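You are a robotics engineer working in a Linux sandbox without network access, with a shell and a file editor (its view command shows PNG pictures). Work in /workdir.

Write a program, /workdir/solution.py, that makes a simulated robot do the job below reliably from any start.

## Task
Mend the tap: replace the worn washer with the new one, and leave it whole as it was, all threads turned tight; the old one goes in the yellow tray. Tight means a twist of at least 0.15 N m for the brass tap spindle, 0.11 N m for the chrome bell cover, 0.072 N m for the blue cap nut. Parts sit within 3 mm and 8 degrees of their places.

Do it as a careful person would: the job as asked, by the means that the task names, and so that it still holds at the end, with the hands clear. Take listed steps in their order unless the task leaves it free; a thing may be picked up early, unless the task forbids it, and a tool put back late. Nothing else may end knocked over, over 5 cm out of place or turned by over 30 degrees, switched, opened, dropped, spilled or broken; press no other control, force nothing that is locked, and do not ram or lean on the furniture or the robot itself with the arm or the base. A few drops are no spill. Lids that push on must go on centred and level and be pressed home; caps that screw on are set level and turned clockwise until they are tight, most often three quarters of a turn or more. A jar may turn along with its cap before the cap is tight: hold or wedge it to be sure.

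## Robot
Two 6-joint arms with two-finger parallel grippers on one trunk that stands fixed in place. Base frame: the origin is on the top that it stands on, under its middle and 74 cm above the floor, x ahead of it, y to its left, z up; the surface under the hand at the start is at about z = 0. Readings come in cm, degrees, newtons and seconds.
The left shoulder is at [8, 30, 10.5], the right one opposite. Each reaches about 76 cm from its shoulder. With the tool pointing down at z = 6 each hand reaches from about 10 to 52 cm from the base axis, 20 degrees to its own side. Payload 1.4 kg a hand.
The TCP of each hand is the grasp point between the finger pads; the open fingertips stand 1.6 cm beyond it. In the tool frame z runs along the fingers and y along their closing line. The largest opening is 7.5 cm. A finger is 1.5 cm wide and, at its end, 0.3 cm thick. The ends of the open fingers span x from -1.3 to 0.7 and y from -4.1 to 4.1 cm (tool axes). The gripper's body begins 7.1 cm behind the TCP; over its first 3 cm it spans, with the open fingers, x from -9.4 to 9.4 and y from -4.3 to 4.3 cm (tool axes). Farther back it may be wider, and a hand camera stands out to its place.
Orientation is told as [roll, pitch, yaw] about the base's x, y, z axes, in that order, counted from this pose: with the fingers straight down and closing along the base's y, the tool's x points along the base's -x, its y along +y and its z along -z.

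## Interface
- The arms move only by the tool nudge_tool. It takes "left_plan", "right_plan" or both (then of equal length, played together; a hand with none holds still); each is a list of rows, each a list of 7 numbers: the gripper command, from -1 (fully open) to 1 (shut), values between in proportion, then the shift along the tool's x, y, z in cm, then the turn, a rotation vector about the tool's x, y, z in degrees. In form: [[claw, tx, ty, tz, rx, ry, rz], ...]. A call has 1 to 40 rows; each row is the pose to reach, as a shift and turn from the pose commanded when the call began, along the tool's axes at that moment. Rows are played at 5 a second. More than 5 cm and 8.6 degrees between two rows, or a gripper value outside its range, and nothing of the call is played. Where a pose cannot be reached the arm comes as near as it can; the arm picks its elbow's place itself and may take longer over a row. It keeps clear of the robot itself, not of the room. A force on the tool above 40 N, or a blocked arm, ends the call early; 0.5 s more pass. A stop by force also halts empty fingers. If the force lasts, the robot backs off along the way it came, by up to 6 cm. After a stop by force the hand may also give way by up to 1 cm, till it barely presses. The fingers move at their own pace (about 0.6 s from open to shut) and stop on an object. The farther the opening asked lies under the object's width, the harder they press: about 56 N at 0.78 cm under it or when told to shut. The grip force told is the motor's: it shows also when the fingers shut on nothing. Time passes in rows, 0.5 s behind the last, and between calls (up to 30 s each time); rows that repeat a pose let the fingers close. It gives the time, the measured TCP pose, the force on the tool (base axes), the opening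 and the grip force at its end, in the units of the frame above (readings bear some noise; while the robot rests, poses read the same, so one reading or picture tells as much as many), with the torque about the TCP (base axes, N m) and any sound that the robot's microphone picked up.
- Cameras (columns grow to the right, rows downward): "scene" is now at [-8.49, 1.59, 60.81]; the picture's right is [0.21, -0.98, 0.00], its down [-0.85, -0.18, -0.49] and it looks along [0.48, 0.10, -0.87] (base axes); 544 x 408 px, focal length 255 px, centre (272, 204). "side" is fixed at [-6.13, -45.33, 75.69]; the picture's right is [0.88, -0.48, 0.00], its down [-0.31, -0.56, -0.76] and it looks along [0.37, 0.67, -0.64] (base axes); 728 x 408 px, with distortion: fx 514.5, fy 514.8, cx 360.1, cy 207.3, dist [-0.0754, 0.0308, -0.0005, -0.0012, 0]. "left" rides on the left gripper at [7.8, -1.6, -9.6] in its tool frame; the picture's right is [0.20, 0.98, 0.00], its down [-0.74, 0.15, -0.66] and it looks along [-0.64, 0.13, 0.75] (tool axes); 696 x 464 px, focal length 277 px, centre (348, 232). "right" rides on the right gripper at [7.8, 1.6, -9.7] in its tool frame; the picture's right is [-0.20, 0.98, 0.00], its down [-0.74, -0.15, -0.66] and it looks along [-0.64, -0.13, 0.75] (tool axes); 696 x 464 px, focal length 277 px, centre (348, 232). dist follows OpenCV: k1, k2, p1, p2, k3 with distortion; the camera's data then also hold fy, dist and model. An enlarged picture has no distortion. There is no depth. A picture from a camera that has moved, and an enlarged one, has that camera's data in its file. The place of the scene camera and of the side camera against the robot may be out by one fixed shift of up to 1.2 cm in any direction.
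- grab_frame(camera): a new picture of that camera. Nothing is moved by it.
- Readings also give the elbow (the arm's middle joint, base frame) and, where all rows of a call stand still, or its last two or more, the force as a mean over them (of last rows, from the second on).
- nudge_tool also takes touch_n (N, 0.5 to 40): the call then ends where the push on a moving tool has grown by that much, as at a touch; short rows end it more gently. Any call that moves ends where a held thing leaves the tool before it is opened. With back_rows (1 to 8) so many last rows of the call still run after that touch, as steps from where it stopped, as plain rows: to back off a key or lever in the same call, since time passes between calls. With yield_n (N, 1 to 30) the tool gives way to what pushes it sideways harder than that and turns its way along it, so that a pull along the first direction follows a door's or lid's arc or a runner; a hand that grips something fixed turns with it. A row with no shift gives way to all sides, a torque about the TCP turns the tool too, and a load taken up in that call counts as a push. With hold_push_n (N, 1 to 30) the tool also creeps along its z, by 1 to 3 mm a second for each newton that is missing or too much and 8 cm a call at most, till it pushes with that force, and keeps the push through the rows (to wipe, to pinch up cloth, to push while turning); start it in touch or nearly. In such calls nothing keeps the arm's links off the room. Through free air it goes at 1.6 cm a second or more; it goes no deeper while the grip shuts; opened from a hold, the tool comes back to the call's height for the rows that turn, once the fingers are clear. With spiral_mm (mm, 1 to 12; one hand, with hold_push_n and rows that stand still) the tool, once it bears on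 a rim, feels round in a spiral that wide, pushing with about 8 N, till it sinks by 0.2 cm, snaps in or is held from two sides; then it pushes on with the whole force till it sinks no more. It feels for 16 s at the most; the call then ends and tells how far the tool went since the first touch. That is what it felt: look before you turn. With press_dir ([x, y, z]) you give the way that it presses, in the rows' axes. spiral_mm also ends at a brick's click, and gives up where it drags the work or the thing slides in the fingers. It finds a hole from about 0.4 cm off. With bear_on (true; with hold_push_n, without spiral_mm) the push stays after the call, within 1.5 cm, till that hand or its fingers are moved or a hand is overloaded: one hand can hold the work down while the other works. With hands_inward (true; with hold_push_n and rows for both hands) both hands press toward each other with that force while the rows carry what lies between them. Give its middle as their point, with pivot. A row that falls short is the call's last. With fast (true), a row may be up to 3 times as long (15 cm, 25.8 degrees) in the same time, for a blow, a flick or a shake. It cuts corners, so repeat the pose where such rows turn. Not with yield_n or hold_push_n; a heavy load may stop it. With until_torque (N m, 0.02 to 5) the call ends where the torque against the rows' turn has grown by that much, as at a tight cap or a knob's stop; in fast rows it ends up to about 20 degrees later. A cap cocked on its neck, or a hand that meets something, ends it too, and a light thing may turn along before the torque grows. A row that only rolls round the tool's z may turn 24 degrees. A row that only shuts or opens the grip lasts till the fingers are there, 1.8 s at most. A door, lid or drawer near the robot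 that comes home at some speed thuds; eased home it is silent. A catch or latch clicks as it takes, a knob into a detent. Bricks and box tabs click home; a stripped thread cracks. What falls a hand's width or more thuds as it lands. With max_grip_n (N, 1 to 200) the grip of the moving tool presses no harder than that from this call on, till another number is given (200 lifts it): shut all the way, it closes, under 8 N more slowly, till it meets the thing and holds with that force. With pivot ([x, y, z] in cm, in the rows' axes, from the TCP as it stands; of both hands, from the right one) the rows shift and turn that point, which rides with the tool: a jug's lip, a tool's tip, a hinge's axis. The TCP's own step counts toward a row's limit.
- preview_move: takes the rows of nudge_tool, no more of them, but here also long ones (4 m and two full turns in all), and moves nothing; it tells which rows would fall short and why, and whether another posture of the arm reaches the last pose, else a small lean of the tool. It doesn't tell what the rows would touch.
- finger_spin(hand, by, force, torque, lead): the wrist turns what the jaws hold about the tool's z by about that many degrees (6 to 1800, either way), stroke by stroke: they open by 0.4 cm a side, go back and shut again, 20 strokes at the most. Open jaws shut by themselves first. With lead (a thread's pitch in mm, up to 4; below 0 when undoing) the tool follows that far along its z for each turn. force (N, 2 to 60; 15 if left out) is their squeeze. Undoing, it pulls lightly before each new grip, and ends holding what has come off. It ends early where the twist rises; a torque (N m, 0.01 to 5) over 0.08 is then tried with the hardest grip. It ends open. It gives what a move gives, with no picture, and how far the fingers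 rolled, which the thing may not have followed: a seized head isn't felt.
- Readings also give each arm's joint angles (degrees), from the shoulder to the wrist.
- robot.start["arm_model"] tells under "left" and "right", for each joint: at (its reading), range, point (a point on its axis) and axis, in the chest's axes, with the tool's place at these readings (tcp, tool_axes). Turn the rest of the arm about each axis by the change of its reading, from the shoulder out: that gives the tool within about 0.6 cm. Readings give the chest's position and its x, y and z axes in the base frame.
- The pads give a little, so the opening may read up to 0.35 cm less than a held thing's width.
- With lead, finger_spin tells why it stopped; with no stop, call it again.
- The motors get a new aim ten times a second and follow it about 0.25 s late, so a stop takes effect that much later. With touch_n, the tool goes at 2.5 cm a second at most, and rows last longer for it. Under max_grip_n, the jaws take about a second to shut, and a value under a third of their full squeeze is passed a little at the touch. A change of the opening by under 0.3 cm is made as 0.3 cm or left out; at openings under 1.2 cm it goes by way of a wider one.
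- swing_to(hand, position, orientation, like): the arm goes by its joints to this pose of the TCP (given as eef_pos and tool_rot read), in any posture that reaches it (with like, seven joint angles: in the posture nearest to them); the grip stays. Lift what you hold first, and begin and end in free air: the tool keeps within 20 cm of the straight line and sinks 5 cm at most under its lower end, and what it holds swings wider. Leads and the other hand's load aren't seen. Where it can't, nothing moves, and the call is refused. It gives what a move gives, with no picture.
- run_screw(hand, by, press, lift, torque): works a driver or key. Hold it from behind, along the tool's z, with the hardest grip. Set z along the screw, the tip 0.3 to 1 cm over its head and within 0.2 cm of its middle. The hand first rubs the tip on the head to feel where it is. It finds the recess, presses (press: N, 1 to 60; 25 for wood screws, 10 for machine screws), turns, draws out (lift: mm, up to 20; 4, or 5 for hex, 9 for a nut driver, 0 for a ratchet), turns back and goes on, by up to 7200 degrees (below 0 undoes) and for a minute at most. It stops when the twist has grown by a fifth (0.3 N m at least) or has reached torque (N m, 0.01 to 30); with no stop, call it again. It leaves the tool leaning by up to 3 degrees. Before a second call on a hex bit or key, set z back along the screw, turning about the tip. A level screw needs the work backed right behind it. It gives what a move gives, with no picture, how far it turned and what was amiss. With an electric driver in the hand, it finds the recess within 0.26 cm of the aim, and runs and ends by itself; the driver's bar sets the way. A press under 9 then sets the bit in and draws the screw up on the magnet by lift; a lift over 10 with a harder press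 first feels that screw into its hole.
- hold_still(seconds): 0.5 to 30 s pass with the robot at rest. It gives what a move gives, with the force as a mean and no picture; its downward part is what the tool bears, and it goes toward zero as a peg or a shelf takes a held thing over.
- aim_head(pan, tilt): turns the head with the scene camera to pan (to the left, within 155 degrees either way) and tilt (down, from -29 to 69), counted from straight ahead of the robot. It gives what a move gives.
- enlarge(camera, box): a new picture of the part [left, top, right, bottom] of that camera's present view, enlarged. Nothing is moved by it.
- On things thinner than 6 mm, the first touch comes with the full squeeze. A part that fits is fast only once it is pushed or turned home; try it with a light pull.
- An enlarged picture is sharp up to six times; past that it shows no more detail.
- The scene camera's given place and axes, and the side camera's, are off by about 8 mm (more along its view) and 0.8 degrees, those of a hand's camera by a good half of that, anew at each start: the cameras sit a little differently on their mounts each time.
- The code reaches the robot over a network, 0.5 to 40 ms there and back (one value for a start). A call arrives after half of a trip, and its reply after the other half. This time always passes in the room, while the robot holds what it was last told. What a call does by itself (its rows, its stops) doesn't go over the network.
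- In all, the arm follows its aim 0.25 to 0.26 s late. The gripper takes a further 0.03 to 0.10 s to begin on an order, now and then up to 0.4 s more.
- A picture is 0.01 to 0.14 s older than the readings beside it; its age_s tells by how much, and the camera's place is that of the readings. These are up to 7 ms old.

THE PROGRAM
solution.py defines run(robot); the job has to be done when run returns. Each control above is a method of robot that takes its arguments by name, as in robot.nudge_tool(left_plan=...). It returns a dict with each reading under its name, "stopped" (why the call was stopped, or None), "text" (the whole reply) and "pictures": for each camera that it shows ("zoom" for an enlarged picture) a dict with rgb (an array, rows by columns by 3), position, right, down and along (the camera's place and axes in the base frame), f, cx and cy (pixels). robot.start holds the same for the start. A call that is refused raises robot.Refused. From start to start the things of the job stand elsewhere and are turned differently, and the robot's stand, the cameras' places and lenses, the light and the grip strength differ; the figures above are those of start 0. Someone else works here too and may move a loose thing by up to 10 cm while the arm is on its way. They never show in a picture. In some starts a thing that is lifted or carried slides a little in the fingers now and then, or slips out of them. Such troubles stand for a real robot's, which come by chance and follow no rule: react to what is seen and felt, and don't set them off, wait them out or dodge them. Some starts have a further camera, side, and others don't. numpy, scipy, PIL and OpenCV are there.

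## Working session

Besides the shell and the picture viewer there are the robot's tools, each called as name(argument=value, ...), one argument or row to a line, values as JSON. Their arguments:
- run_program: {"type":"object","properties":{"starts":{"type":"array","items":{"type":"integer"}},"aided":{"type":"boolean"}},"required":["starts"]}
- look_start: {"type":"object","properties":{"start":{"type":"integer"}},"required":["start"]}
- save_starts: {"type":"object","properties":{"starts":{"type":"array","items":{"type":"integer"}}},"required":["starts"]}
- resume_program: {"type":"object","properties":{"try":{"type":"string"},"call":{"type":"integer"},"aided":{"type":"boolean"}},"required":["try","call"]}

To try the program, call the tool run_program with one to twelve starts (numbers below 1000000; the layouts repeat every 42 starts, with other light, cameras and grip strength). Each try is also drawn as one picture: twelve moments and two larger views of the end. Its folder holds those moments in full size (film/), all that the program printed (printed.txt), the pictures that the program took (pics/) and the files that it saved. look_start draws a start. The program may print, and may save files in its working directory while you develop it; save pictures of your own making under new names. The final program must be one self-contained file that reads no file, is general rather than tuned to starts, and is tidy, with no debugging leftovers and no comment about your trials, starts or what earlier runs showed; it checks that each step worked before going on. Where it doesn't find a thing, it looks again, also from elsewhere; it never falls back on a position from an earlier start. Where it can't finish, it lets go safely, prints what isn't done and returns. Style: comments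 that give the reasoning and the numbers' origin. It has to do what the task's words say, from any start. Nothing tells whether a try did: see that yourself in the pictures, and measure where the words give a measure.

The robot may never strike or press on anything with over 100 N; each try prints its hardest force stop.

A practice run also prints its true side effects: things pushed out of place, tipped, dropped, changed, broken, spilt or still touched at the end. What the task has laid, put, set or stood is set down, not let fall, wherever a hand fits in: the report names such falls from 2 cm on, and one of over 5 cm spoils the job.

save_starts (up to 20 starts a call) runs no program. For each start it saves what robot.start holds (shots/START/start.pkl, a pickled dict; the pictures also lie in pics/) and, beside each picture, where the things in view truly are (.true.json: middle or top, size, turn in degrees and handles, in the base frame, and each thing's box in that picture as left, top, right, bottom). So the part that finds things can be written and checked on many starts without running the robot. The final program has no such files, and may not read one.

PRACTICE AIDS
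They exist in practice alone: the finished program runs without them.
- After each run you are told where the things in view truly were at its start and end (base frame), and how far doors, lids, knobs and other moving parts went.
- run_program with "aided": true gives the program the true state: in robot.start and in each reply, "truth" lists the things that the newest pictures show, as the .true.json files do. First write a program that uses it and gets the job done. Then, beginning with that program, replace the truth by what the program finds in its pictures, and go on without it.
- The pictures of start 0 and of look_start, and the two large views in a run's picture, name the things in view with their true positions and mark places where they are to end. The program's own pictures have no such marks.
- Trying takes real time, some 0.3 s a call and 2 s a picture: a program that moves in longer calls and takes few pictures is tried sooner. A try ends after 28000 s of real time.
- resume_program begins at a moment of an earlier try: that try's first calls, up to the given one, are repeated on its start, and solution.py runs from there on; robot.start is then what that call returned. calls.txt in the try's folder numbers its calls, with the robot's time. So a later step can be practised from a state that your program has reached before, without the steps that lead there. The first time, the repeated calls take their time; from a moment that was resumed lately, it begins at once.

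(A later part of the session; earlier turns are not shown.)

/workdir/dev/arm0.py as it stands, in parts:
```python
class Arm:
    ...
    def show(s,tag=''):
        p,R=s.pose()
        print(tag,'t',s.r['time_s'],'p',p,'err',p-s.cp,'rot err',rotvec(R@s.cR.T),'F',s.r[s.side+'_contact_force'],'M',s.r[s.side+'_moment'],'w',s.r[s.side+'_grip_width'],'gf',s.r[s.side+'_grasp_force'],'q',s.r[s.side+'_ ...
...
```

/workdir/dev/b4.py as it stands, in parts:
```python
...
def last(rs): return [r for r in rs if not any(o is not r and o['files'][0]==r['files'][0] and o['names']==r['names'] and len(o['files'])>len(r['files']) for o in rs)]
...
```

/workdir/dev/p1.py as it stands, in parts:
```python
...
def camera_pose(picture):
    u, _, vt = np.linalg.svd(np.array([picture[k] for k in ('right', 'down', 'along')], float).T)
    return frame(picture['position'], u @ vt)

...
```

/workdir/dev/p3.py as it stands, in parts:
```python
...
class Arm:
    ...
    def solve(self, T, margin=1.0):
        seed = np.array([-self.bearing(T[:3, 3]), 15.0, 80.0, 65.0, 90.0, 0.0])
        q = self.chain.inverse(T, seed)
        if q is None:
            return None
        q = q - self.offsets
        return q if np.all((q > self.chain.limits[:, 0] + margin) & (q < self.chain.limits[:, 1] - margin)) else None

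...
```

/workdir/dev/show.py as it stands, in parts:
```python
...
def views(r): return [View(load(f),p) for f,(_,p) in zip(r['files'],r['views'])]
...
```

```bash
mkdir -p /workdir/src; cd /workdir/src; cat > a_geometry.py <<'EOF'
"""Mends the tap with the left arm: cap nut, handle, bell and spindle come off and wait on the grey
tray, the worn washer goes into the yellow tray, and all is put together again round the new one.

The readings are degrees out, and the parts fit within a millimetre or two. So the arm is first
calibrated against the tap, and every fine move is steered by a picture of the hand camera that shows
both the part and the place where it goes. Units: cm, degrees, N and N m. Poses are 4 x 4 matrices.
"""
from dataclasses import dataclass

import cv2
import numpy as np
from scipy.optimize import least_squares
from scipy.spatial import cKDTree


class Mishap(Exception):
    """A step went wrong; it may be tried again."""


class GiveUp(Exception):
    """The job cannot be finished."""


# ---------------------------------------------------------------------------------------- geometry

Z = np.array([0.0, 0.0, 1.0])
DOWN = np.diag([-1.0, 1.0, -1.0])  # the tool's axes at roll = pitch = yaw = 0


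def unit(v):
    return v / np.maximum(np.linalg.norm(v, axis=-1, keepdims=True), 1e-12)


def wrap(angle, period=360.0):
    return (angle + period / 2) % period - period / 2


def ramp(x, zero, one):
    return np.clip((x - zero) / (one - zero), 0, 1)


def rot(v):
    return cv2.Rodrigues(np.radians(np.asarray(v, float)))[0]


def rotvec(R):
    v = 0.5 * np.array([R[2, 1] - R[1, 2], R[0, 2] - R[2, 0], R[1, 0] - R[0, 1]])
    return unit(v) * np.degrees(np.arctan2(np.linalg.norm(v), 0.5 * (np.trace(R) - 1)))


def heading(yaw):
    return rot(yaw * Z)[:, 0]


def frame(p=(0, 0, 0), R=np.eye(3)):
    T = np.eye(4)
    T[:3, :3], T[:3, 3] = R, p
    return T


def upright(p=(0, 0, 0), yaw=0.0):
    return frame(p, rot(yaw * Z))


def inverse(T):
    return frame(-T[:3, :3].T @ T[:3, 3], T[:3, :3].T)


def apply(T, points):
    return np.asarray(points, float) @ T[:3, :3].T + T[:3, 3]


def raised(T, by):
    return frame(by * Z) @ T


def turned(T, centre, by):
    """T turned about the plumb line through centre."""
    return upright(centre, by) @ frame(-centre) @ T


def gap(A, B):
    """Shift and turn that take pose B to pose A, in base axes."""
    return np.r_[A[:3, 3] - B[:3, 3], rotvec(A[:3, :3] @ B[:3, :3].T)]


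def plus(T, d):
    return frame(T[:3, 3] + d[:3], rot(d[3:]) @ T[:3, :3])


def yaw_of(T):
    return np.degrees(np.arctan2(-T[0, 1], T[1, 1]))


def tilt_of(T):
    return np.degrees(np.arccos(np.clip(T[2, 2], -1, 1)))


def grid(xs, ys, zs):
    return np.stack(np.meshgrid(xs, ys, zs), axis=-1)


EOF
cat > b_shapes.py <<'EOF'
# ------------------------------------------------------------------------------------------ shapes
# A solid is a stack of rings of corners: an array of rings x corners x 3.

def lathe(*profile, sides=40, turn=0.0):
    a = np.radians(turn + np.arange(sides) * 360.0 / sides)
    return np.array([np.c_[r * np.cos(a), r * np.sin(a), np.full(sides, z)] for r, z in profile])


def loft(*rings):
    """Stack of rectangles, each (x0, x1, y0, y1, z)."""
    return np.array([[[x0, y0, z], [x1, y0, z], [x1, y1, z], [x0, y1, z]] for x0, x1, y0, y1, z in rings], float)


def block(x0, x1, y0, y1, z0, z1):
    return loft((x0, x1, y0, y1, z0), (x0, x1, y0, y1, z1))


def slab(x0, x1, y0, y1, z0, z1, r):
    """Block with its edges rounded by r."""
    a = np.radians(np.add.outer([180, 270, 0, 90], [0, 30, 60, 90]))
    x, y = np.array([[x0 + r, x1 - r, x1 - r, x0 + r], [y0 + r, y0 + r, y1 - r, y1 - r]])[:, :, None]
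    return np.array([np.c_[(x + s * np.cos(a)).ravel(), (y + s * np.sin(a)).ravel(), np.full(16, z)]
                     for s, z in ((0.4 * r, z0), (r, z0 + 0.6 * r), (r, z1 - 0.6 * r), (0.4 * r, z1))])


def level(solid, yaw, z):
    """The solid with its axis laid level, pointing to yaw, at height z."""
    return apply(frame(z * Z, rot(yaw * Z) @ rot([0, 90, 0])), solid)


def spout(radius, z, straight, bend):
    ring = lathe((radius, 0), sides=24)[0] @ rot([90, 0, 0]).T
    curve = [apply(frame([0, -straight, z - bend], rot([a, 0, 0])), ring + bend * Z) for a in np.linspace(0, 80, 7)]
    return np.array([ring + [0, -1.5, z]] + curve)


def lobed(radius, wave, z0, z1):
    band = lathe((1, z0), (1, z1), sides=80)
    band[..., :2] *= (radius + wave * np.cos(np.arange(80) * np.pi / 4))[:, None]
    return band


def line(colour, r, z, **options):
    return colour, lathe((r, z - 0.001), (r, z + 0.001), **options), 'line'


class Shape:
    """Edges and convex hulls of a thing made of pieces (colour, solid, kind).

    Kinds: 'round' shows its outline only, 'sharp' its creases too; a 'line' is a rim drawn on another
    piece; a 'skin' is not convex and hides nothing, so a 'core' without edges does that for it.
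    """

    def __init__(self, *pieces):
        rows, self.hulls = [], []
        for colour, V, kind in pieces:
            after = np.roll(V, -1, axis=1)
            side = unit(np.cross(after[1:] - V[:-1], V[1:] - after[:-1]))
            middle = V.mean(1, keepdims=True)
            up = unit(np.cross(V - middle, after - middle).sum(1, keepdims=True)).repeat(V.shape[1], axis=1)
            faces = np.concatenate([-up[:1], side, up[-1:]])
            if kind != 'core':
                tags = [COLOURS.index(colour), kind == 'line', kind in ('line', 'sharp')]
                for edges in ((V, after, faces[:-1], faces[1:]), (V[:-1], V[1:], np.roll(side, 1, axis=1), side)):
                    edges = np.concatenate(edges, axis=2).reshape(-1, 12)
                    rows.append(np.c_[edges, np.tile(tags, (len(edges), 1))])
            for k in range(0 if kind in ('line', 'skin') else len(V) - 1):
                normals, corners = np.vstack([side[k], -up[k, 0], up[k + 1, 0]]), V[k:k + 2].reshape(-1, 3)
                centre = corners.mean(0)
                self.hulls.append((normals, (corners @ normals.T).max(0), centre,
                                   np.linalg.norm(corners - centre, axis=1).max()))
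        e = np.vstack(rows)
        self.a, self.b, self.n1, self.n2 = e[:, 0:3], e[:, 3:6], e[:, 6:9], e[:, 9:12]
        self.colour, self.line = e[:, 12].astype(int), e[:, 13] > 0
        self.crease = (e[:, 14] > 0) & ((self.n1 * self.n2).sum(1) < 0.85)
        self.height, self.size = self.a[:, 2].max(), np.ptp(self.a, axis=0).max()
        self.middle = self.height / 2 * Z
        wire = np.vstack([self.a + t * (self.b - self.a) for t in np.linspace(0, 1, 14)])
        self.cloud = wire[np.unique(np.round(wire / 0.4), axis=0, return_index=True)[1]]

    def hides(self, eye, points):
        """Which points have this thing between them and the eye (all in its own frame)."""
        length = np.linalg.norm(eye - points, axis=1)
        ray = (eye - points) / length[:, None]
        hidden = np.zeros(len(points), bool)
        for normals, bounds, centre, radius in self.hulls:
            near = np.flatnonzero(~hidden & (np.linalg.norm(np.cross(centre - points, ray), axis=1) < radius))
            rate, room = ray[near] @ normals.T, bounds - 0.004 - points[near] @ normals.T
            t = room / np.where(np.abs(rate) < 1e-9, 1e-9, rate)
            enter = np.where(rate < 0, t, 0).max(1, initial=0)
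            leave = np.minimum(np.where(rate >= 0, t, np.inf).min(1, initial=np.inf), length[near])
            hidden[near] = leave > np.maximum(enter, 0.04)  # a point on the surface doesn't hide itself
        return hidden

    def edges(self, eye, spacing):
        """Points on the outline and the facing creases, spacing radians apart as seen from the eye."""
        front1, front2 = ((n * (eye - self.a)).sum(1) > 0 for n in (self.n1, self.n2))
        shown = np.flatnonzero((front1 != front2) | (front1 & front2 & self.crease))
        lengths = np.linalg.norm(unit(self.a[shown] - eye) - unit(self.b[shown] - eye), axis=1) / spacing
        ends = np.cumsum(lengths)
        marks = np.arange(0.5, lengths.sum())
        k = np.searchsorted(ends, marks)
        i, t = shown[k], 1 - (ends[k] - marks) / lengths[k]
        self.last = i, t  #D
        along = self.b[i] - self.a[i]
        outline = (front1 != front2)[i] & ~self.line[i]
        return self.a[i] + along * t[:, None], unit(along), self.n1[i] + self.n2[i], outline, self.colour[i]


COLOURS = ['green', 'brass', 'blue', 'red', 'dark', 'chrome']

# The things' sizes, measured by fitting these models to close-up pictures. Each stands on its origin,
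# with z along its axis; the holder's origin is on the table under the tap's axis, the spout toward -y.
HOLDER = Shape(
    ('green', slab(-6.98, 6.98, -5.99, 6.47, 0.22, 1.35, 0.19), 'round'),
    ('green', slab(-2.98, 2.98, 5.31, 6.27, 0.5, 6.58, 0.19), 'round'),
    ('brass', lathe((1.16, 2.82), (1.62, 3.43), (1.95, 5.72)), 'round'),
    ('brass', lathe((2.15, 5.72), (2.15, 6.17), (2.10, 6.22)), 'round'),
    ('brass', lathe((1.77, 6.1), (1.77, 6.89), (1.69, 7.1)), 'round'),
    line('brass', 1.69, 7.1), line('brass', 1.18, 7.1),
    ('brass', spout(0.82, 4.21, 4.15, 1.94), 'round'),
    ('brass', level(lathe((1.03, 1.5), (1.03, 4.87), sides=24), 90, 4.21), 'round'),
    ('brass', level(lathe((2.08, 4.87), (2.08, 5.31), sides=6), 90, 4.21), 'round'))
CAP = Shape(
    ('blue', lathe((0.77, 0), (0.77, 0.25)), 'round'),
    ('blue', lobed(1.00, 0.03, 0.25, 1.08), 'skin'),
    ('blue', lathe((0.96, 0.25), (0.96, 1.08)), 'core'),
    ('blue', lathe((0.99, 1.08), (0.93, 1.23), (0.86, 1.38), (0.65, 1.52), (0.5, 1.63), (0.1, 1.8)), 'round'))
HANDLE = Shape(
    ('chrome', lathe((1.05, 0), (1.14, 0.09), (1.14, 1.11), (1.05, 1.2)), 'round'),
    line('chrome', 0.54, 1.2, sides=4, turn=45),
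    *[('chrome', level(lathe((0.43, 0.9), (0.38, 1.80), (0.55, 2.22), (0.55, 2.59), (0.31, 2.9), sides=16),
                       yaw, 0.6), 'round') for yaw in (0, 90, 180, 270)])
BELL = Shape(
    ('chrome', lathe((2.21, 0), (2.22, 2.34), (1.41, 4.30), (1.08, 4.7)), 'round'),
    line('chrome', 2.22, 2.34), line('chrome', 1.08, 4.7), line('chrome', 0.66, 4.7))
SPINDLE = Shape(
    ('brass', lathe((0.88, 0), (0.88, 0.64)), 'sharp'),
    ('brass', lathe((1.386, 0.64), (1.386, 2.08), sides=6, turn=30), 'sharp'),
    ('brass', lathe((0.89, 2.08), (0.89, 3.48), (0.56, 3.78), (0.56, 5.68)), 'round'),
    ('brass', lathe((0.19, 6.71), (0.19, 7.52), (0.14, 7.6), sides=24), 'round'))
# The spindle's square is kept apart: the hexagon leaves three choices for its turn.
SQUARE = Shape(
    ('brass', block(-0.37, 0.37, -0.37, 0.37, 5.68, 6.71), 'sharp'))
NEW, WORN = (Shape(
    (rubber, lathe((0.95, 0), (0.95, 0.43)), 'sharp'),
    ('brass', lathe((0.33, 0.43), (0.33, 3.23), (0.22, 3.35), sides=24), 'round'),
    line('brass', 0.22, 3.35)) for rubber in ('red', 'dark'))

# A finger in tool axes, its pad at y = 0: (x0, x1, thickness, z) from the root to the tip.
FINGER = [(-4.6, 1.2, 3.6, -7.0), (-3.3, 0.75, 1.62, -3.6), (-2.85, 0.71, 1.11, -2.4), (-2.26, 0.64, 0.73, -1.2),
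          (-1.73, 0.66, 0.51, 0.0), (-0.55, 0.68, 0.25, 1.3), (-0.33, 0.54, 0.17, 1.4)]
FINGERS = [Shape(('dark', loft(*[(x0, x1, min(0, side * t), max(0, side * t), z) for x0, x1, t, z in FINGER]), 'round'))
           for side in (1, -1)]
PALM = Shape(('dark', block(-4, 2.2, -5, 5, -9, -7), 'round'))
ROOTS = Shape(('dark', block(-6, 1.6, -9, 9, -7.5, -3.3), 'round'))  # masks all but the fingers' ends
# The gripper's body and the camera on its bracket, with a little to spare, for keeping clear of things.
BODY = np.vstack([grid(np.linspace(-4.5, 3, 8), np.linspace(-7, 7, 15), [-7, -9]).reshape(-1, 3),
                  grid(np.linspace(3, 9.5, 8), np.linspace(-3.5, 2.5, 7), [-7.5, -10]).reshape(-1, 3)])


EOF
cat > c_vision.py <<'EOF'
# ------------------------------------------------------------------------------------------ vision

def camera_pose(picture):
    u, _, vt = np.linalg.svd(np.array([picture[k] for k in ('right', 'down', 'along')], float).T)
    return frame(picture['position'], u @ vt)


def chroma(rgb):
    """Red against green, green against blue, and brightness, as logarithms."""
    logs = np.log(rgb + 8.0)
    return logs[..., 0] - logs[..., 1], logs[..., 1] - logs[..., 2], logs[..., 1]


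def likeness(rgb, colour):
    """From 0 to 1. Each ramp runs from near the beige table's value (0.08, 0.2, 5.2) to the colour's."""
    rg, gb, bright = chroma(rgb)
    if colour == 'green':
        return ramp(rg, -0.02, -0.14) * ramp(gb, -0.12, 0.03)
    if colour in ('brass', 'yellow'):
        return ramp(gb, 0.42, 0.75) * ramp(rg, 0.95, 0.7)
    if colour == 'blue':
        return ramp(gb, -0.05, -0.25)
    if colour == 'red':
        return ramp(rg, 0.65, 0.95) * ramp(gb, 0.9, 0.6)
    if colour == 'dark':
        return ramp(bright, 5.2, 4.4) * ramp(np.abs(rg - 0.05), 0.3, 0.15) * ramp(gb, 0.4, 0.2)
    if colour == 'grey':
        return ramp(gb - 0.3 * rg, 0.15, 0.08) * ramp(gb, -0.25, -0.15) * ramp(rg, -0.15, -0.08)
    return np.ones_like(rg)  # chrome mirrors anything


class View:
    """A picture with its camera's pose, and the (shape, pose) pairs that may stand in its way."""

    def __init__(self, picture, gains=1.0, pose=None, screens=()):
        self.picture, self.screens = picture, list(screens)
        self.pose = camera_pose(picture) if pose is None else pose
        self.f, self.centre = picture['f'], np.array([picture['cx'], picture['cy']]) - 0.5
        self.rgb = cv2.GaussianBlur((np.asarray(picture['rgb']) * gains).astype(np.float32), (0, 0), 0.7)
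        self.size = np.array(self.rgb.shape[1::-1])

    def project(self, points):
        local = apply(inverse(self.pose), points)
        return local[..., :2] / np.maximum(local[..., 2:], 1e-3) * self.f + self.centre

    def holds(self, uv):
        return np.all((uv > 2) & (uv < self.size - 3), axis=-1)

    def shows(self, points, others=()):
        shown = self.holds(self.project(points))
        for shape, T in self.screens + list(others):
            back = inverse(T)
            shown[shown] = ~shape.hides(apply(back, self.pose[:3, 3]), apply(back, points[shown]))
        return shown

    def colours(self, uv):
        uv = np.clip(uv, -1, self.size).astype(np.float32)
        return cv2.remap(self.rgb, uv[..., 0], uv[..., 1], cv2.INTER_LINEAR, borderMode=cv2.BORDER_REPLICATE)

    def box(self, point, half):
        """The part of the picture that shows half cm round a point; six times is the sharpest."""
        share = np.clip(2 * half * self.f / max(apply(inverse(self.pose), point)[2], 1.0) / self.size[1], 1 / 6, 1)
        corner = np.clip(self.project(point) - self.size * share / 2, 0, self.size * (1 - share))
        return [int(v) for v in (*corner, *(corner + self.size * share))]

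    def from_above(self, centre, half, z, cell, others=()):
        """Map of the level z, true to scale: its points, their colours, and which of them show."""
        steps = np.arange(-half, half, cell)
        points = grid(centre[0] + steps, centre[1] + steps, [z])[:, :, 0]
        return points, self.colours(self.project(points)), self.shows(points, others)

    def balance(self, centre):
        """Gains that give the table round centre its usual beige, whatever the light and the camera."""
        _, rgb, shown = self.from_above(centre, 20, 0, 0.5)
        rg, gb, bright = chroma(rgb)
        table = shown & (np.abs(rg - 0.08) < 0.12) & (np.abs(gb - 0.21) < 0.09) & (bright > 4.6)
        return np.array([188, 173, 140]) / np.median(rgb[table], axis=0) if table.sum() > 100 else np.ones(3)


def summits(score, apart, count):
    """Indices of the highest local peaks, best first."""
    peaks = np.argwhere((score == cv2.dilate(score, np.ones((apart, apart)))) & (score > 0))
    return [tuple(p) for p in peaks[np.argsort(-score[tuple(peaks.T)])[:count]]]


def find_oblongs(view, colour, size, centre, half):
    """Flat oblongs of that colour on the table: (score, pose), best first. A whole one scores about 1."""
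    cell = 0.4
    points, rgb, shown = view.from_above(centre, half, 1.0, cell)
    votes = ((2 * likeness(rgb, colour) - 1) * shown).astype(np.float32)
    steps = cell * np.arange(-1, 1.001, 1 / int(np.hypot(*size) / cell / 2 + 8)) * int(np.hypot(*size) / cell / 2 + 8)
    yaws, scores = np.arange(0, 180, 5), []
    for yaw in yaws:
        outside = (np.abs(grid(steps, steps, [0])[:, :, 0] @ rot(yaw * Z))[..., :2] - np.divide(size, 2)).max(-1)
        # The colour inside counts for it, and so does its lack in a 2 cm border.
        kernel = (outside < 0) * 0.7 / (outside < 0).sum()
        border = (outside > 0.5) & (outside < 2.5)
        kernel = (kernel - border * 0.3 / border.sum()).astype(np.float32)
        scores.append(cv2.filter2D(votes, -1, kernel, borderType=cv2.BORDER_CONSTANT))
    best, which = np.max(scores, axis=0), np.argmax(scores, axis=0)
    return [(best[p], upright(points[p] - Z, yaws[which[p]])) for p in summits(best, 21, 2)]


def oddities(view, centre, half, others):
    """Map of what stands out from a plain ground: its points, their colours and how much they do."""
    points, rgb, shown = view.from_above(centre, half, 1.0, 0.2, others)
    soft = 15 * np.sqrt(np.minimum(rgb, 280))
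    ground = cv2.medianBlur(soft.astype(np.uint8), 45)  # 9 cm, more than the longest part
    shown = cv2.erode(shown.astype(np.uint8), np.ones((5, 5)))
    return points, rgb, np.linalg.norm(soft - ground, axis=2) * shown


class Samples:
    """The edge points that a view shows of a group of (shape, place in the group) at pose T."""

    def __init__(self, view, group, T, others, step=4):
        eye, placed, columns = view.pose[:3, 3], [(shape, T @ place) for shape, place in group], []
        for shape, W in placed:
            points, along, outward, outline, colour = shape.edges(apply(inverse(W), eye), step / view.f)
            columns.append(np.c_[apply(W, points), along @ W[:3, :3].T, outward @ W[:3, :3].T, outline, colour])
            columns[-1] = np.c_[columns[-1], shape.last[0], shape.last[1], np.full(len(points), len(columns) - 1)]  #D
        c = np.vstack(columns)
        c = c[view.shows(c[:, :3], placed + list(others))]
        self.ident = c[:, 11:14]  #D
        uv = view.project(c[:, :3])
        tangent, outward = (view.project(c[:, :3] + 0.01 * c[:, k:k + 3]) - uv for k in (3, 6))
        normal = unit(np.c_[tangent[:, 1], -tangent[:, 0]])
        self.normal = normal * np.where((outward * normal).sum(1, keepdims=True) < 0, -1, 1)
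        self.view, self.local = view, apply(inverse(T), c[:, :3])
        self.outline, self.colour = c[:, 9] > 0, c[:, 10].astype(int)

    def strength(self, uv, reach):
        """Along each normal: how strong an edge is there, and how well its inside has the right colour."""
        width = 1 if reach < 10 else 2
        s = np.arange(-reach - 3 * width, reach + 3 * width + 1)
        rgb = self.view.colours(uv[:, None] + s[None, :, None] * self.normal[:, None])
        k = np.arange(3 * width, 3 * width + 2 * reach + 1)

        def both_sides(values, n):
            sums = np.cumsum(np.concatenate([0 * values[:, :1], values], axis=1), axis=1)
            return (sums[:, k] - sums[:, k - n]) / n, (sums[:, k + n + 1] - sums[:, k + 1]) / n
        step = np.linalg.norm(np.subtract(*both_sides(np.sqrt(rgb + 10.0), width)), axis=2)
        step = step / (step + 1.2)  # saturates, so that a glint doesn't outweigh a true edge
        like = np.ones(rgb.shape[:2], np.float32)
        for colour in np.unique(self.colour):
            like[self.colour == colour] = likeness(rgb[self.colour == colour], COLOURS[colour])
        inside, outside = both_sides(like, 3 * width)
        return step * np.where(self.outline[:, None], 0.1 + 0.5 * inside + 0.9 * np.maximum(inside - outside, 0),
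                               0.1 + 0.4 * np.minimum(inside, outside))

    def match(self, T, reach):
        """Gives each point the likeliest edge within reach pixels as its target."""
        uv = self.view.project(apply(T, self.local))
        score, s = self.strength(uv, reach), np.arange(-reach + 1, reach)
        peak = (score[:, 1:-1] >= score[:, :-2]) & (score[:, 1:-1] >= score[:, 2:])
        n, k = np.arange(len(uv)), np.argmax(peak * score[:, 1:-1] * np.exp(-0.5 * (s / (0.8 * reach)) ** 2), axis=1)
        low, top, high = score[n, k], score[n, k + 1], score[n, k + 2]
        offset = s[k] + np.clip(0.5 * (high - low) / np.maximum(2 * top - low - high, 1e-6), -0.5, 0.5)
        self.target = uv + offset[:, None] * self.normal
        self.weight = peak[n, k] * np.maximum(top - 0.1, 0) ** 2 * self.view.holds(self.target)

    def error(self, T):
        return ((self.view.project(apply(T, self.local)) - self.target) * self.normal).sum(-1)

    def shifts(self, T, span, count):
        """The likeliest shifts of the whole outline in the picture, up to span pixels."""
        pad, uv = span + 5, self.view.project(apply(T, self.local))
        total = np.zeros((2 * span + 1, 2 * span + 1), np.float32)

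        def padded(image, blur):
            return np.pad(cv2.GaussianBlur(image.astype(np.float32), (0, 0), blur), pad, 'edge')

        def window(image, at):
            u, v = np.round(at).astype(int) + pad
            return image[v - span:v + span + 1, u - span:u + span + 1]
        for colour in np.unique(self.colour[self.outline]):
            mine = np.flatnonzero(self.outline & (self.colour == colour))
            if COLOURS[colour] == 'chrome':  # only the edges' direction can be relied on
                down, right = np.gradient(padded(np.sqrt(self.view.rgb.mean(2)), 1.0))
                for at, n in zip(uv[mine], self.normal[mine]):
                    a, b = window(right, at), window(down, at)
                    total += 0.5 * (a * n[0] + b * n[1]) ** 2 / (a * a + b * b + 0.01) / np.sqrt(len(mine))
            else:
                like = padded(likeness(self.view.rgb, COLOURS[colour]), 2.0)
                for at, n in zip(uv[mine], self.normal[mine]):
                    total += (window(like, at - 3 * n) - window(like, at + 3 * n)) / np.sqrt(len(mine))
        total = cv2.GaussianBlur(total, (0, 0), 1.0)
        return [np.array(p[::-1]) - span for p in summits(total - 0.5 * total.max(), 9, count)]


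class Guess:
    """A group of shapes thought to be at a pose, give or take sigma: shifts along and turns about the
    axes of the frame `about`. Fitting moves it by x; quality is the share of its edges that are seen."""

    def __init__(self, group, pose, about, sigma, others=()):
        self.group, self.first, self.about, self.others = group, pose, about, others
        self.sigma, self.x, self.quality = np.asarray(sigma, float), np.zeros(6), 0.0

    @property
    def pose(self):
        return self.moved(self.x)

    def moved(self, x):
        return self.about @ frame(x[:3], rot(x[3:])) @ inverse(self.about) @ self.first

    def fit(self, views, reaches=(8, 5, 3, 3)):
        """Draws the edges to those of the pictures, with less and less regard for far ones."""
        self.quality = 0.0
        for reach in reaches:
            sets = [s for s in (Samples(v, self.group, self.pose, self.others) for v in views) if len(s.local) > 5]
            if not sets:
                return self
            for s in sets:
                s.match(self.pose, reach)
            x0, weight = self.x, np.concatenate([s.weight for s in sets])
            e0, *nudged = (np.concatenate([s.error(T) for s in sets])
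                           for T in map(self.moved, x0 + 0.01 * np.eye(7, 6, -1)))
            J = (np.array(nudged) - e0).T / 0.01
            for scale in np.geomspace(0.6 * reach, 0.2 * reach, 6):
                e = e0 + J @ (self.x - x0)
                w = weight / (1 + (e / scale) ** 2) ** 2 / (2 * scale) ** 2
                self.x = self.x - np.linalg.solve(J.T @ (J * w[:, None]) + np.diag(self.sigma ** -2),
                                                  J.T @ (w * e) + self.x / self.sigma ** 2)
        self.quality = np.mean((np.abs(e0 + J @ (self.x - x0)) < 1.2) & (weight > 0.01))
        return self

    def search(self, views, span, count=3):
        """Like fit, from the likeliest places up to span pixels off in the first view."""
        samples = Samples(views[0], self.group, self.first, self.others)
        if len(samples.local) < 6:
            return self

        def spot(x):
            return views[0].project(apply(self.moved(x), samples.local.mean(0)))
        home, tries = spot(np.zeros(6)), []
        J = np.stack([(spot(d) - home) / 0.01 for d in 0.01 * np.eye(6)], axis=1) * self.sigma
        for shift in samples.shifts(self.first, span, count) or [np.zeros(2)]:
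            self.x = np.zeros(6)
            for _ in range(2):
                self.x = self.x + self.sigma * (np.linalg.pinv(J) @ (home + shift - spot(self.x)))
            tries.append((self.fit(views[:1], (16, 12, 8, 5, 3)).quality, self.x))
        self.x = max(tries, key=lambda t: t[0])[1]
        return self.fit(views)


def best(guesses):
    return max(guesses, key=lambda g: g.quality)


def alone(shape):
    return [(shape, np.eye(4))]


EOF
```

```text
(no output)
```

```bash
cd /workdir; ls; ls src dev; wc -l src/* dev/*.py
```

```text
dev
pics
runs
shots
solution.py
src
start0
v
dev:
arm0.py
b2.py
b3.py
b4.py
b5.py
base.py
bundle.py
c1.py
dbg.py
e1.py
e2.py
e3.py
e4.py
e5.py
e6.py
e7.py
he.pkl
k1.py
k2.py
kin.pkl
mk.py
model0.py
mont.py
ov.py
p0.py
p1.py
p3.py
p4.py
par.json
par2.json
r1.py
r2.py
r3.py
r4.py
r5.py
r6.py
r7.py
r8.py
reach.py
rect.py
show.py
t1.py
t2.py
t3.py
vis.py
wb.py
x0.pkl

src:
a_geometry.py
b_shapes.py
c_vision.py
   102 src/a_geometry.py
   161 src/b_shapes.py
   253 src/c_vision.py
    63 dev/arm0.py
    25 dev/b2.py
    28 dev/b3.py
    29 dev/b4.py
    17 dev/b5.py
    28 dev/base.py
    43 dev/bundle.py
    26 dev/c1.py
    77 dev/dbg.py
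    22 dev/e1.py
    23 dev/e2.py
    28 dev/e3.py
    55 dev/e4.py
    33 dev/e5.py
    61 dev/e6.py
    25 dev/e7.py
    10 dev/k1.py
     7 dev/k2.py
    12 dev/mk.py
    61 dev/model0.py
    11 dev/mont.py
    23 dev/ov.py
    67 dev/p0.py
   235 dev/p1.py
   148 dev/p3.py
   337 dev/p4.py
    28 dev/r1.py
    30 dev/r2.py
    24 dev/r3.py
    32 dev/r4.py
    21 dev/r5.py
    22 dev/r6.py
    29 dev/r7.py
    37 dev/r8.py
    16 dev/reach.py
    10 dev/rect.py
    31 dev/show.py
    27 dev/t1.py
    14 dev/t2.py
    10 dev/t3.py
   224 dev/vis.py
    13 dev/wb.py
  2578 total
```

```bash
cd /workdir; cat src/a_geometry.py src/b_shapes.py
```

```text
"""Mends the tap with the left arm: cap nut, handle, bell and spindle come off and wait on the grey
tray, the worn washer goes into the yellow tray, and all is put together again round the new one.

The readings are degrees out, and the parts fit within a millimetre or two. So the arm is first
calibrated against the tap, and every fine move is steered by a picture of the hand camera that shows
both the part and the place where it goes. Units: cm, degrees, N and N m. Poses are 4 x 4 matrices.
"""
from dataclasses import dataclass

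import cv2
import numpy as np
from scipy.optimize import least_squares
from scipy.spatial import cKDTree


class Mishap(Exception):
    """A step went wrong; it may be tried again."""


class GiveUp(Exception):
    """The job cannot be finished."""


# ---------------------------------------------------------------------------------------- geometry

Z = np.array([0.0, 0.0, 1.0])
DOWN = np.diag([-1.0, 1.0, -1.0])  # the tool's axes at roll = pitch = yaw = 0


def unit(v):
    return v / np.maximum(np.linalg.norm(v, axis=-1, keepdims=True), 1e-12)


def wrap(angle, period=360.0):
    return (angle + period / 2) % period - period / 2


def ramp(x, zero, one):
    return np.clip((x - zero) / (one - zero), 0, 1)


def rot(v):
    return cv2.Rodrigues(np.radians(np.asarray(v, float)))[0]


def rotvec(R):
    v = 0.5 * np.array([R[2, 1] - R[1, 2], R[0, 2] - R[2, 0], R[1, 0] - R[0, 1]])
    return unit(v) * np.degrees(np.arctan2(np.linalg.norm(v), 0.5 * (np.trace(R) - 1)))


def heading(yaw):
    return rot(yaw * Z)[:, 0]


def frame(p=(0, 0, 0), R=np.eye(3)):
    T = np.eye(4)
    T[:3, :3], T[:3, 3] = R, p
    return T


def upright(p=(0, 0, 0), yaw=0.0):
    return frame(p, rot(yaw * Z))


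def inverse(T):
    return frame(-T[:3, :3].T @ T[:3, 3], T[:3, :3].T)


def apply(T, points):
    return np.asarray(points, float) @ T[:3, :3].T + T[:3, 3]


def raised(T, by):
    return frame(by * Z) @ T


def turned(T, centre, by):
    """T turned about the plumb line through centre."""
    return upright(centre, by) @ frame(-centre) @ T


def gap(A, B):
    """Shift and turn that take pose B to pose A, in base axes."""
    return np.r_[A[:3, 3] - B[:3, 3], rotvec(A[:3, :3] @ B[:3, :3].T)]


def plus(T, d):
    return frame(T[:3, 3] + d[:3], rot(d[3:]) @ T[:3, :3])


def yaw_of(T):
    return np.degrees(np.arctan2(-T[0, 1], T[1, 1]))


def tilt_of(T):
    return np.degrees(np.arccos(np.clip(T[2, 2], -1, 1)))


def grid(xs, ys, zs):
    return np.stack(np.meshgrid(xs, ys, zs), axis=-1)


# ------------------------------------------------------------------------------------------ shapes
# A solid is a stack of rings of corners: an array of rings x corners x 3.

def lathe(*profile, sides=40, turn=0.0):
    a = np.radians(turn + np.arange(sides) * 360.0 / sides)
    return np.array([np.c_[r * np.cos(a), r * np.sin(a), np.full(sides, z)] for r, z in profile])


def loft(*rings):
    """Stack of rectangles, each (x0, x1, y0, y1, z)."""
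    return np.array([[[x0, y0, z], [x1, y0, z], [x1, y1, z], [x0, y1, z]] for x0, x1, y0, y1, z in rings], float)


def block(x0, x1, y0, y1, z0, z1):
    return loft((x0, x1, y0, y1, z0), (x0, x1, y0, y1, z1))


def slab(x0, x1, y0, y1, z0, z1, r):
    """Block with its edges rounded by r."""
    a = np.radians(np.add.outer([180, 270, 0, 90], [0, 30, 60, 90]))
    x, y = np.array([[x0 + r, x1 - r, x1 - r, x0 + r], [y0 + r, y0 + r, y1 - r, y1 - r]])[:, :, None]
    return np.array([np.c_[(x + s * np.cos(a)).ravel(), (y + s * np.sin(a)).ravel(), np.full(16, z)]
                     for s, z in ((0.4 * r, z0), (r, z0 + 0.6 * r), (r, z1 - 0.6 * r), (0.4 * r, z1))])


def level(solid, yaw, z):
    """The solid with its axis laid level, pointing to yaw, at height z."""
    return apply(frame(z * Z, rot(yaw * Z) @ rot([0, 90, 0])), solid)


def spout(radius, z, straight, bend):
    ring = lathe((radius, 0), sides=24)[0] @ rot([90, 0, 0]).T
    curve = [apply(frame([0, -straight, z - bend], rot([a, 0, 0])), ring + bend * Z) for a in np.linspace(0, 80, 7)]
    return np.array([ring + [0, -1.5, z]] + curve)


def lobed(radius, wave, z0, z1):
    band = lathe((1, z0), (1, z1), sides=80)
    band[..., :2] *= (radius + wave * np.cos(np.arange(80) * np.pi / 4))[:, None]
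    return band


def line(colour, r, z, **options):
    return colour, lathe((r, z - 0.001), (r, z + 0.001), **options), 'line'


class Shape:
    """Edges and convex hulls of a thing made of pieces (colour, solid, kind).

    Kinds: 'round' shows its outline only, 'sharp' its creases too; a 'line' is a rim drawn on another
    piece; a 'skin' is not convex and hides nothing, so a 'core' without edges does that for it.
    """

    def __init__(self, *pieces):
        rows, self.hulls = [], []
        for colour, V, kind in pieces:
            after = np.roll(V, -1, axis=1)
            side = unit(np.cross(after[1:] - V[:-1], V[1:] - after[:-1]))
            middle = V.mean(1, keepdims=True)
            up = unit(np.cross(V - middle, after - middle).sum(1, keepdims=True)).repeat(V.shape[1], axis=1)
            faces = np.concatenate([-up[:1], side, up[-1:]])
            if kind != 'core':
                tags = [COLOURS.index(colour), kind == 'line', kind in ('line', 'sharp')]
                for edges in ((V, after, faces[:-1], faces[1:]), (V[:-1], V[1:], np.roll(side, 1, axis=1), side)):
                    edges = np.concatenate(edges, axis=2).reshape(-1, 12)
                    rows.append(np.c_[edges, np.tile(tags, (len(edges), 1))])
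            for k in range(0 if kind in ('line', 'skin') else len(V) - 1):
                normals, corners = np.vstack([side[k], -up[k, 0], up[k + 1, 0]]), V[k:k + 2].reshape(-1, 3)
                centre = corners.mean(0)
                self.hulls.append((normals, (corners @ normals.T).max(0), centre,
                                   np.linalg.norm(corners - centre, axis=1).max()))
        e = np.vstack(rows)
        self.a, self.b, self.n1, self.n2 = e[:, 0:3], e[:, 3:6], e[:, 6:9], e[:, 9:12]
        self.colour, self.line = e[:, 12].astype(int), e[:, 13] > 0
        self.crease = (e[:, 14] > 0) & ((self.n1 * self.n2).sum(1) < 0.85)
        self.height, self.size = self.a[:, 2].max(), np.ptp(self.a, axis=0).max()
        self.middle = self.height / 2 * Z
        wire = np.vstack([self.a + t * (self.b - self.a) for t in np.linspace(0, 1, 14)])
        self.cloud = wire[np.unique(np.round(wire / 0.4), axis=0, return_index=True)[1]]

    def hides(self, eye, points):
        """Which points have this thing between them and the eye (all in its own frame)."""
        length = np.linalg.norm(eye - points, axis=1)
        ray = (eye - points) / length[:, None]
        hidden = np.zeros(len(points), bool)
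        for normals, bounds, centre, radius in self.hulls:
            near = np.flatnonzero(~hidden & (np.linalg.norm(np.cross(centre - points, ray), axis=1) < radius))
            rate, room = ray[near] @ normals.T, bounds - 0.004 - points[near] @ normals.T
            t = room / np.where(np.abs(rate) < 1e-9, 1e-9, rate)
            enter = np.where(rate < 0, t, 0).max(1, initial=0)
            leave = np.minimum(np.where(rate >= 0, t, np.inf).min(1, initial=np.inf), length[near])
            hidden[near] = leave > np.maximum(enter, 0.04)  # a point on the surface doesn't hide itself
        return hidden

    def edges(self, eye, spacing):
        """Points on the outline and the facing creases, spacing radians apart as seen from the eye."""
        front1, front2 = ((n * (eye - self.a)).sum(1) > 0 for n in (self.n1, self.n2))
        shown = np.flatnonzero((front1 != front2) | (front1 & front2 & self.crease))
        lengths = np.linalg.norm(unit(self.a[shown] - eye) - unit(self.b[shown] - eye), axis=1) / spacing
        ends = np.cumsum(lengths)
        marks = np.arange(0.5, lengths.sum())
        k = np.searchsorted(ends, marks)
        i, t = shown[k], 1 - (ends[k] - marks) / lengths[k]
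        self.last = i, t  #D
        along = self.b[i] - self.a[i]
        outline = (front1 != front2)[i] & ~self.line[i]
        return self.a[i] + along * t[:, None], unit(along), self.n1[i] + self.n2[i], outline, self.colour[i]


COLOURS = ['green', 'brass', 'blue', 'red', 'dark', 'chrome']

# The things' sizes, measured by fitting these models to close-up pictures. Each stands on its origin,
# with z along its axis; the holder's origin is on the table under the tap's axis, the spout toward -y.
HOLDER = Shape(
    ('green', slab(-6.98, 6.98, -5.99, 6.47, 0.22, 1.35, 0.19), 'round'),
    ('green', slab(-2.98, 2.98, 5.31, 6.27, 0.5, 6.58, 0.19), 'round'),
    ('brass', lathe((1.16, 2.82), (1.62, 3.43), (1.95, 5.72)), 'round'),
    ('brass', lathe((2.15, 5.72), (2.15, 6.17), (2.10, 6.22)), 'round'),
    ('brass', lathe((1.77, 6.1), (1.77, 6.89), (1.69, 7.1)), 'round'),
    line('brass', 1.69, 7.1), line('brass', 1.18, 7.1),
    ('brass', spout(0.82, 4.21, 4.15, 1.94), 'round'),
    ('brass', level(lathe((1.03, 1.5), (1.03, 4.87), sides=24), 90, 4.21), 'round'),
    ('brass', level(lathe((2.08, 4.87), (2.08, 5.31), sides=6), 90, 4.21), 'round'))
CAP = Shape(
    ('blue', lathe((0.77, 0), (0.77, 0.25)), 'round'),
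    ('blue', lobed(1.00, 0.03, 0.25, 1.08), 'skin'),
    ('blue', lathe((0.96, 0.25), (0.96, 1.08)), 'core'),
    ('blue', lathe((0.99, 1.08), (0.93, 1.23), (0.86, 1.38), (0.65, 1.52), (0.5, 1.63), (0.1, 1.8)), 'round'))
HANDLE = Shape(
    ('chrome', lathe((1.05, 0), (1.14, 0.09), (1.14, 1.11), (1.05, 1.2)), 'round'),
    line('chrome', 0.54, 1.2, sides=4, turn=45),
    *[('chrome', level(lathe((0.43, 0.9), (0.38, 1.80), (0.55, 2.22), (0.55, 2.59), (0.31, 2.9), sides=16),
                       yaw, 0.6), 'round') for yaw in (0, 90, 180, 270)])
BELL = Shape(
    ('chrome', lathe((2.21, 0), (2.22, 2.34), (1.41, 4.30), (1.08, 4.7)), 'round'),
    line('chrome', 2.22, 2.34), line('chrome', 1.08, 4.7), line('chrome', 0.66, 4.7))
SPINDLE = Shape(
    ('brass', lathe((0.88, 0), (0.88, 0.64)), 'sharp'),
    ('brass', lathe((1.386, 0.64), (1.386, 2.08), sides=6, turn=30), 'sharp'),
    ('brass', lathe((0.89, 2.08), (0.89, 3.48), (0.56, 3.78), (0.56, 5.68)), 'round'),
    ('brass', lathe((0.19, 6.71), (0.19, 7.52), (0.14, 7.6), sides=24), 'round'))
# The spindle's square is kept apart: the hexagon leaves three choices for its turn.
SQUARE = Shape(
    ('brass', block(-0.37, 0.37, -0.37, 0.37, 5.68, 6.71), 'sharp'))
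NEW, WORN = (Shape(
    (rubber, lathe((0.95, 0), (0.95, 0.43)), 'sharp'),
    ('brass', lathe((0.33, 0.43), (0.33, 3.23), (0.22, 3.35), sides=24), 'round'),
    line('brass', 0.22, 3.35)) for rubber in ('red', 'dark'))

# A finger in tool axes, its pad at y = 0: (x0, x1, thickness, z) from the root to the tip.
FINGER = [(-4.6, 1.2, 3.6, -7.0), (-3.3, 0.75, 1.62, -3.6), (-2.85, 0.71, 1.11, -2.4), (-2.26, 0.64, 0.73, -1.2),
          (-1.73, 0.66, 0.51, 0.0), (-0.55, 0.68, 0.25, 1.3), (-0.33, 0.54, 0.17, 1.4)]
FINGERS = [Shape(('dark', loft(*[(x0, x1, min(0, side * t), max(0, side * t), z) for x0, x1, t, z in FINGER]), 'round'))
           for side in (1, -1)]
PALM = Shape(('dark', block(-4, 2.2, -5, 5, -9, -7), 'round'))
ROOTS = Shape(('dark', block(-6, 1.6, -9, 9, -7.5, -3.3), 'round'))  # masks all but the fingers' ends
# The gripper's body and the camera on its bracket, with a little to spare, for keeping clear of things.
BODY = np.vstack([grid(np.linspace(-4.5, 3, 8), np.linspace(-7, 7, 15), [-7, -9]).reshape(-1, 3),
                  grid(np.linspace(3, 9.5, 8), np.linspace(-3.5, 2.5, 7), [-7.5, -10]).reshape(-1, 3)])
```

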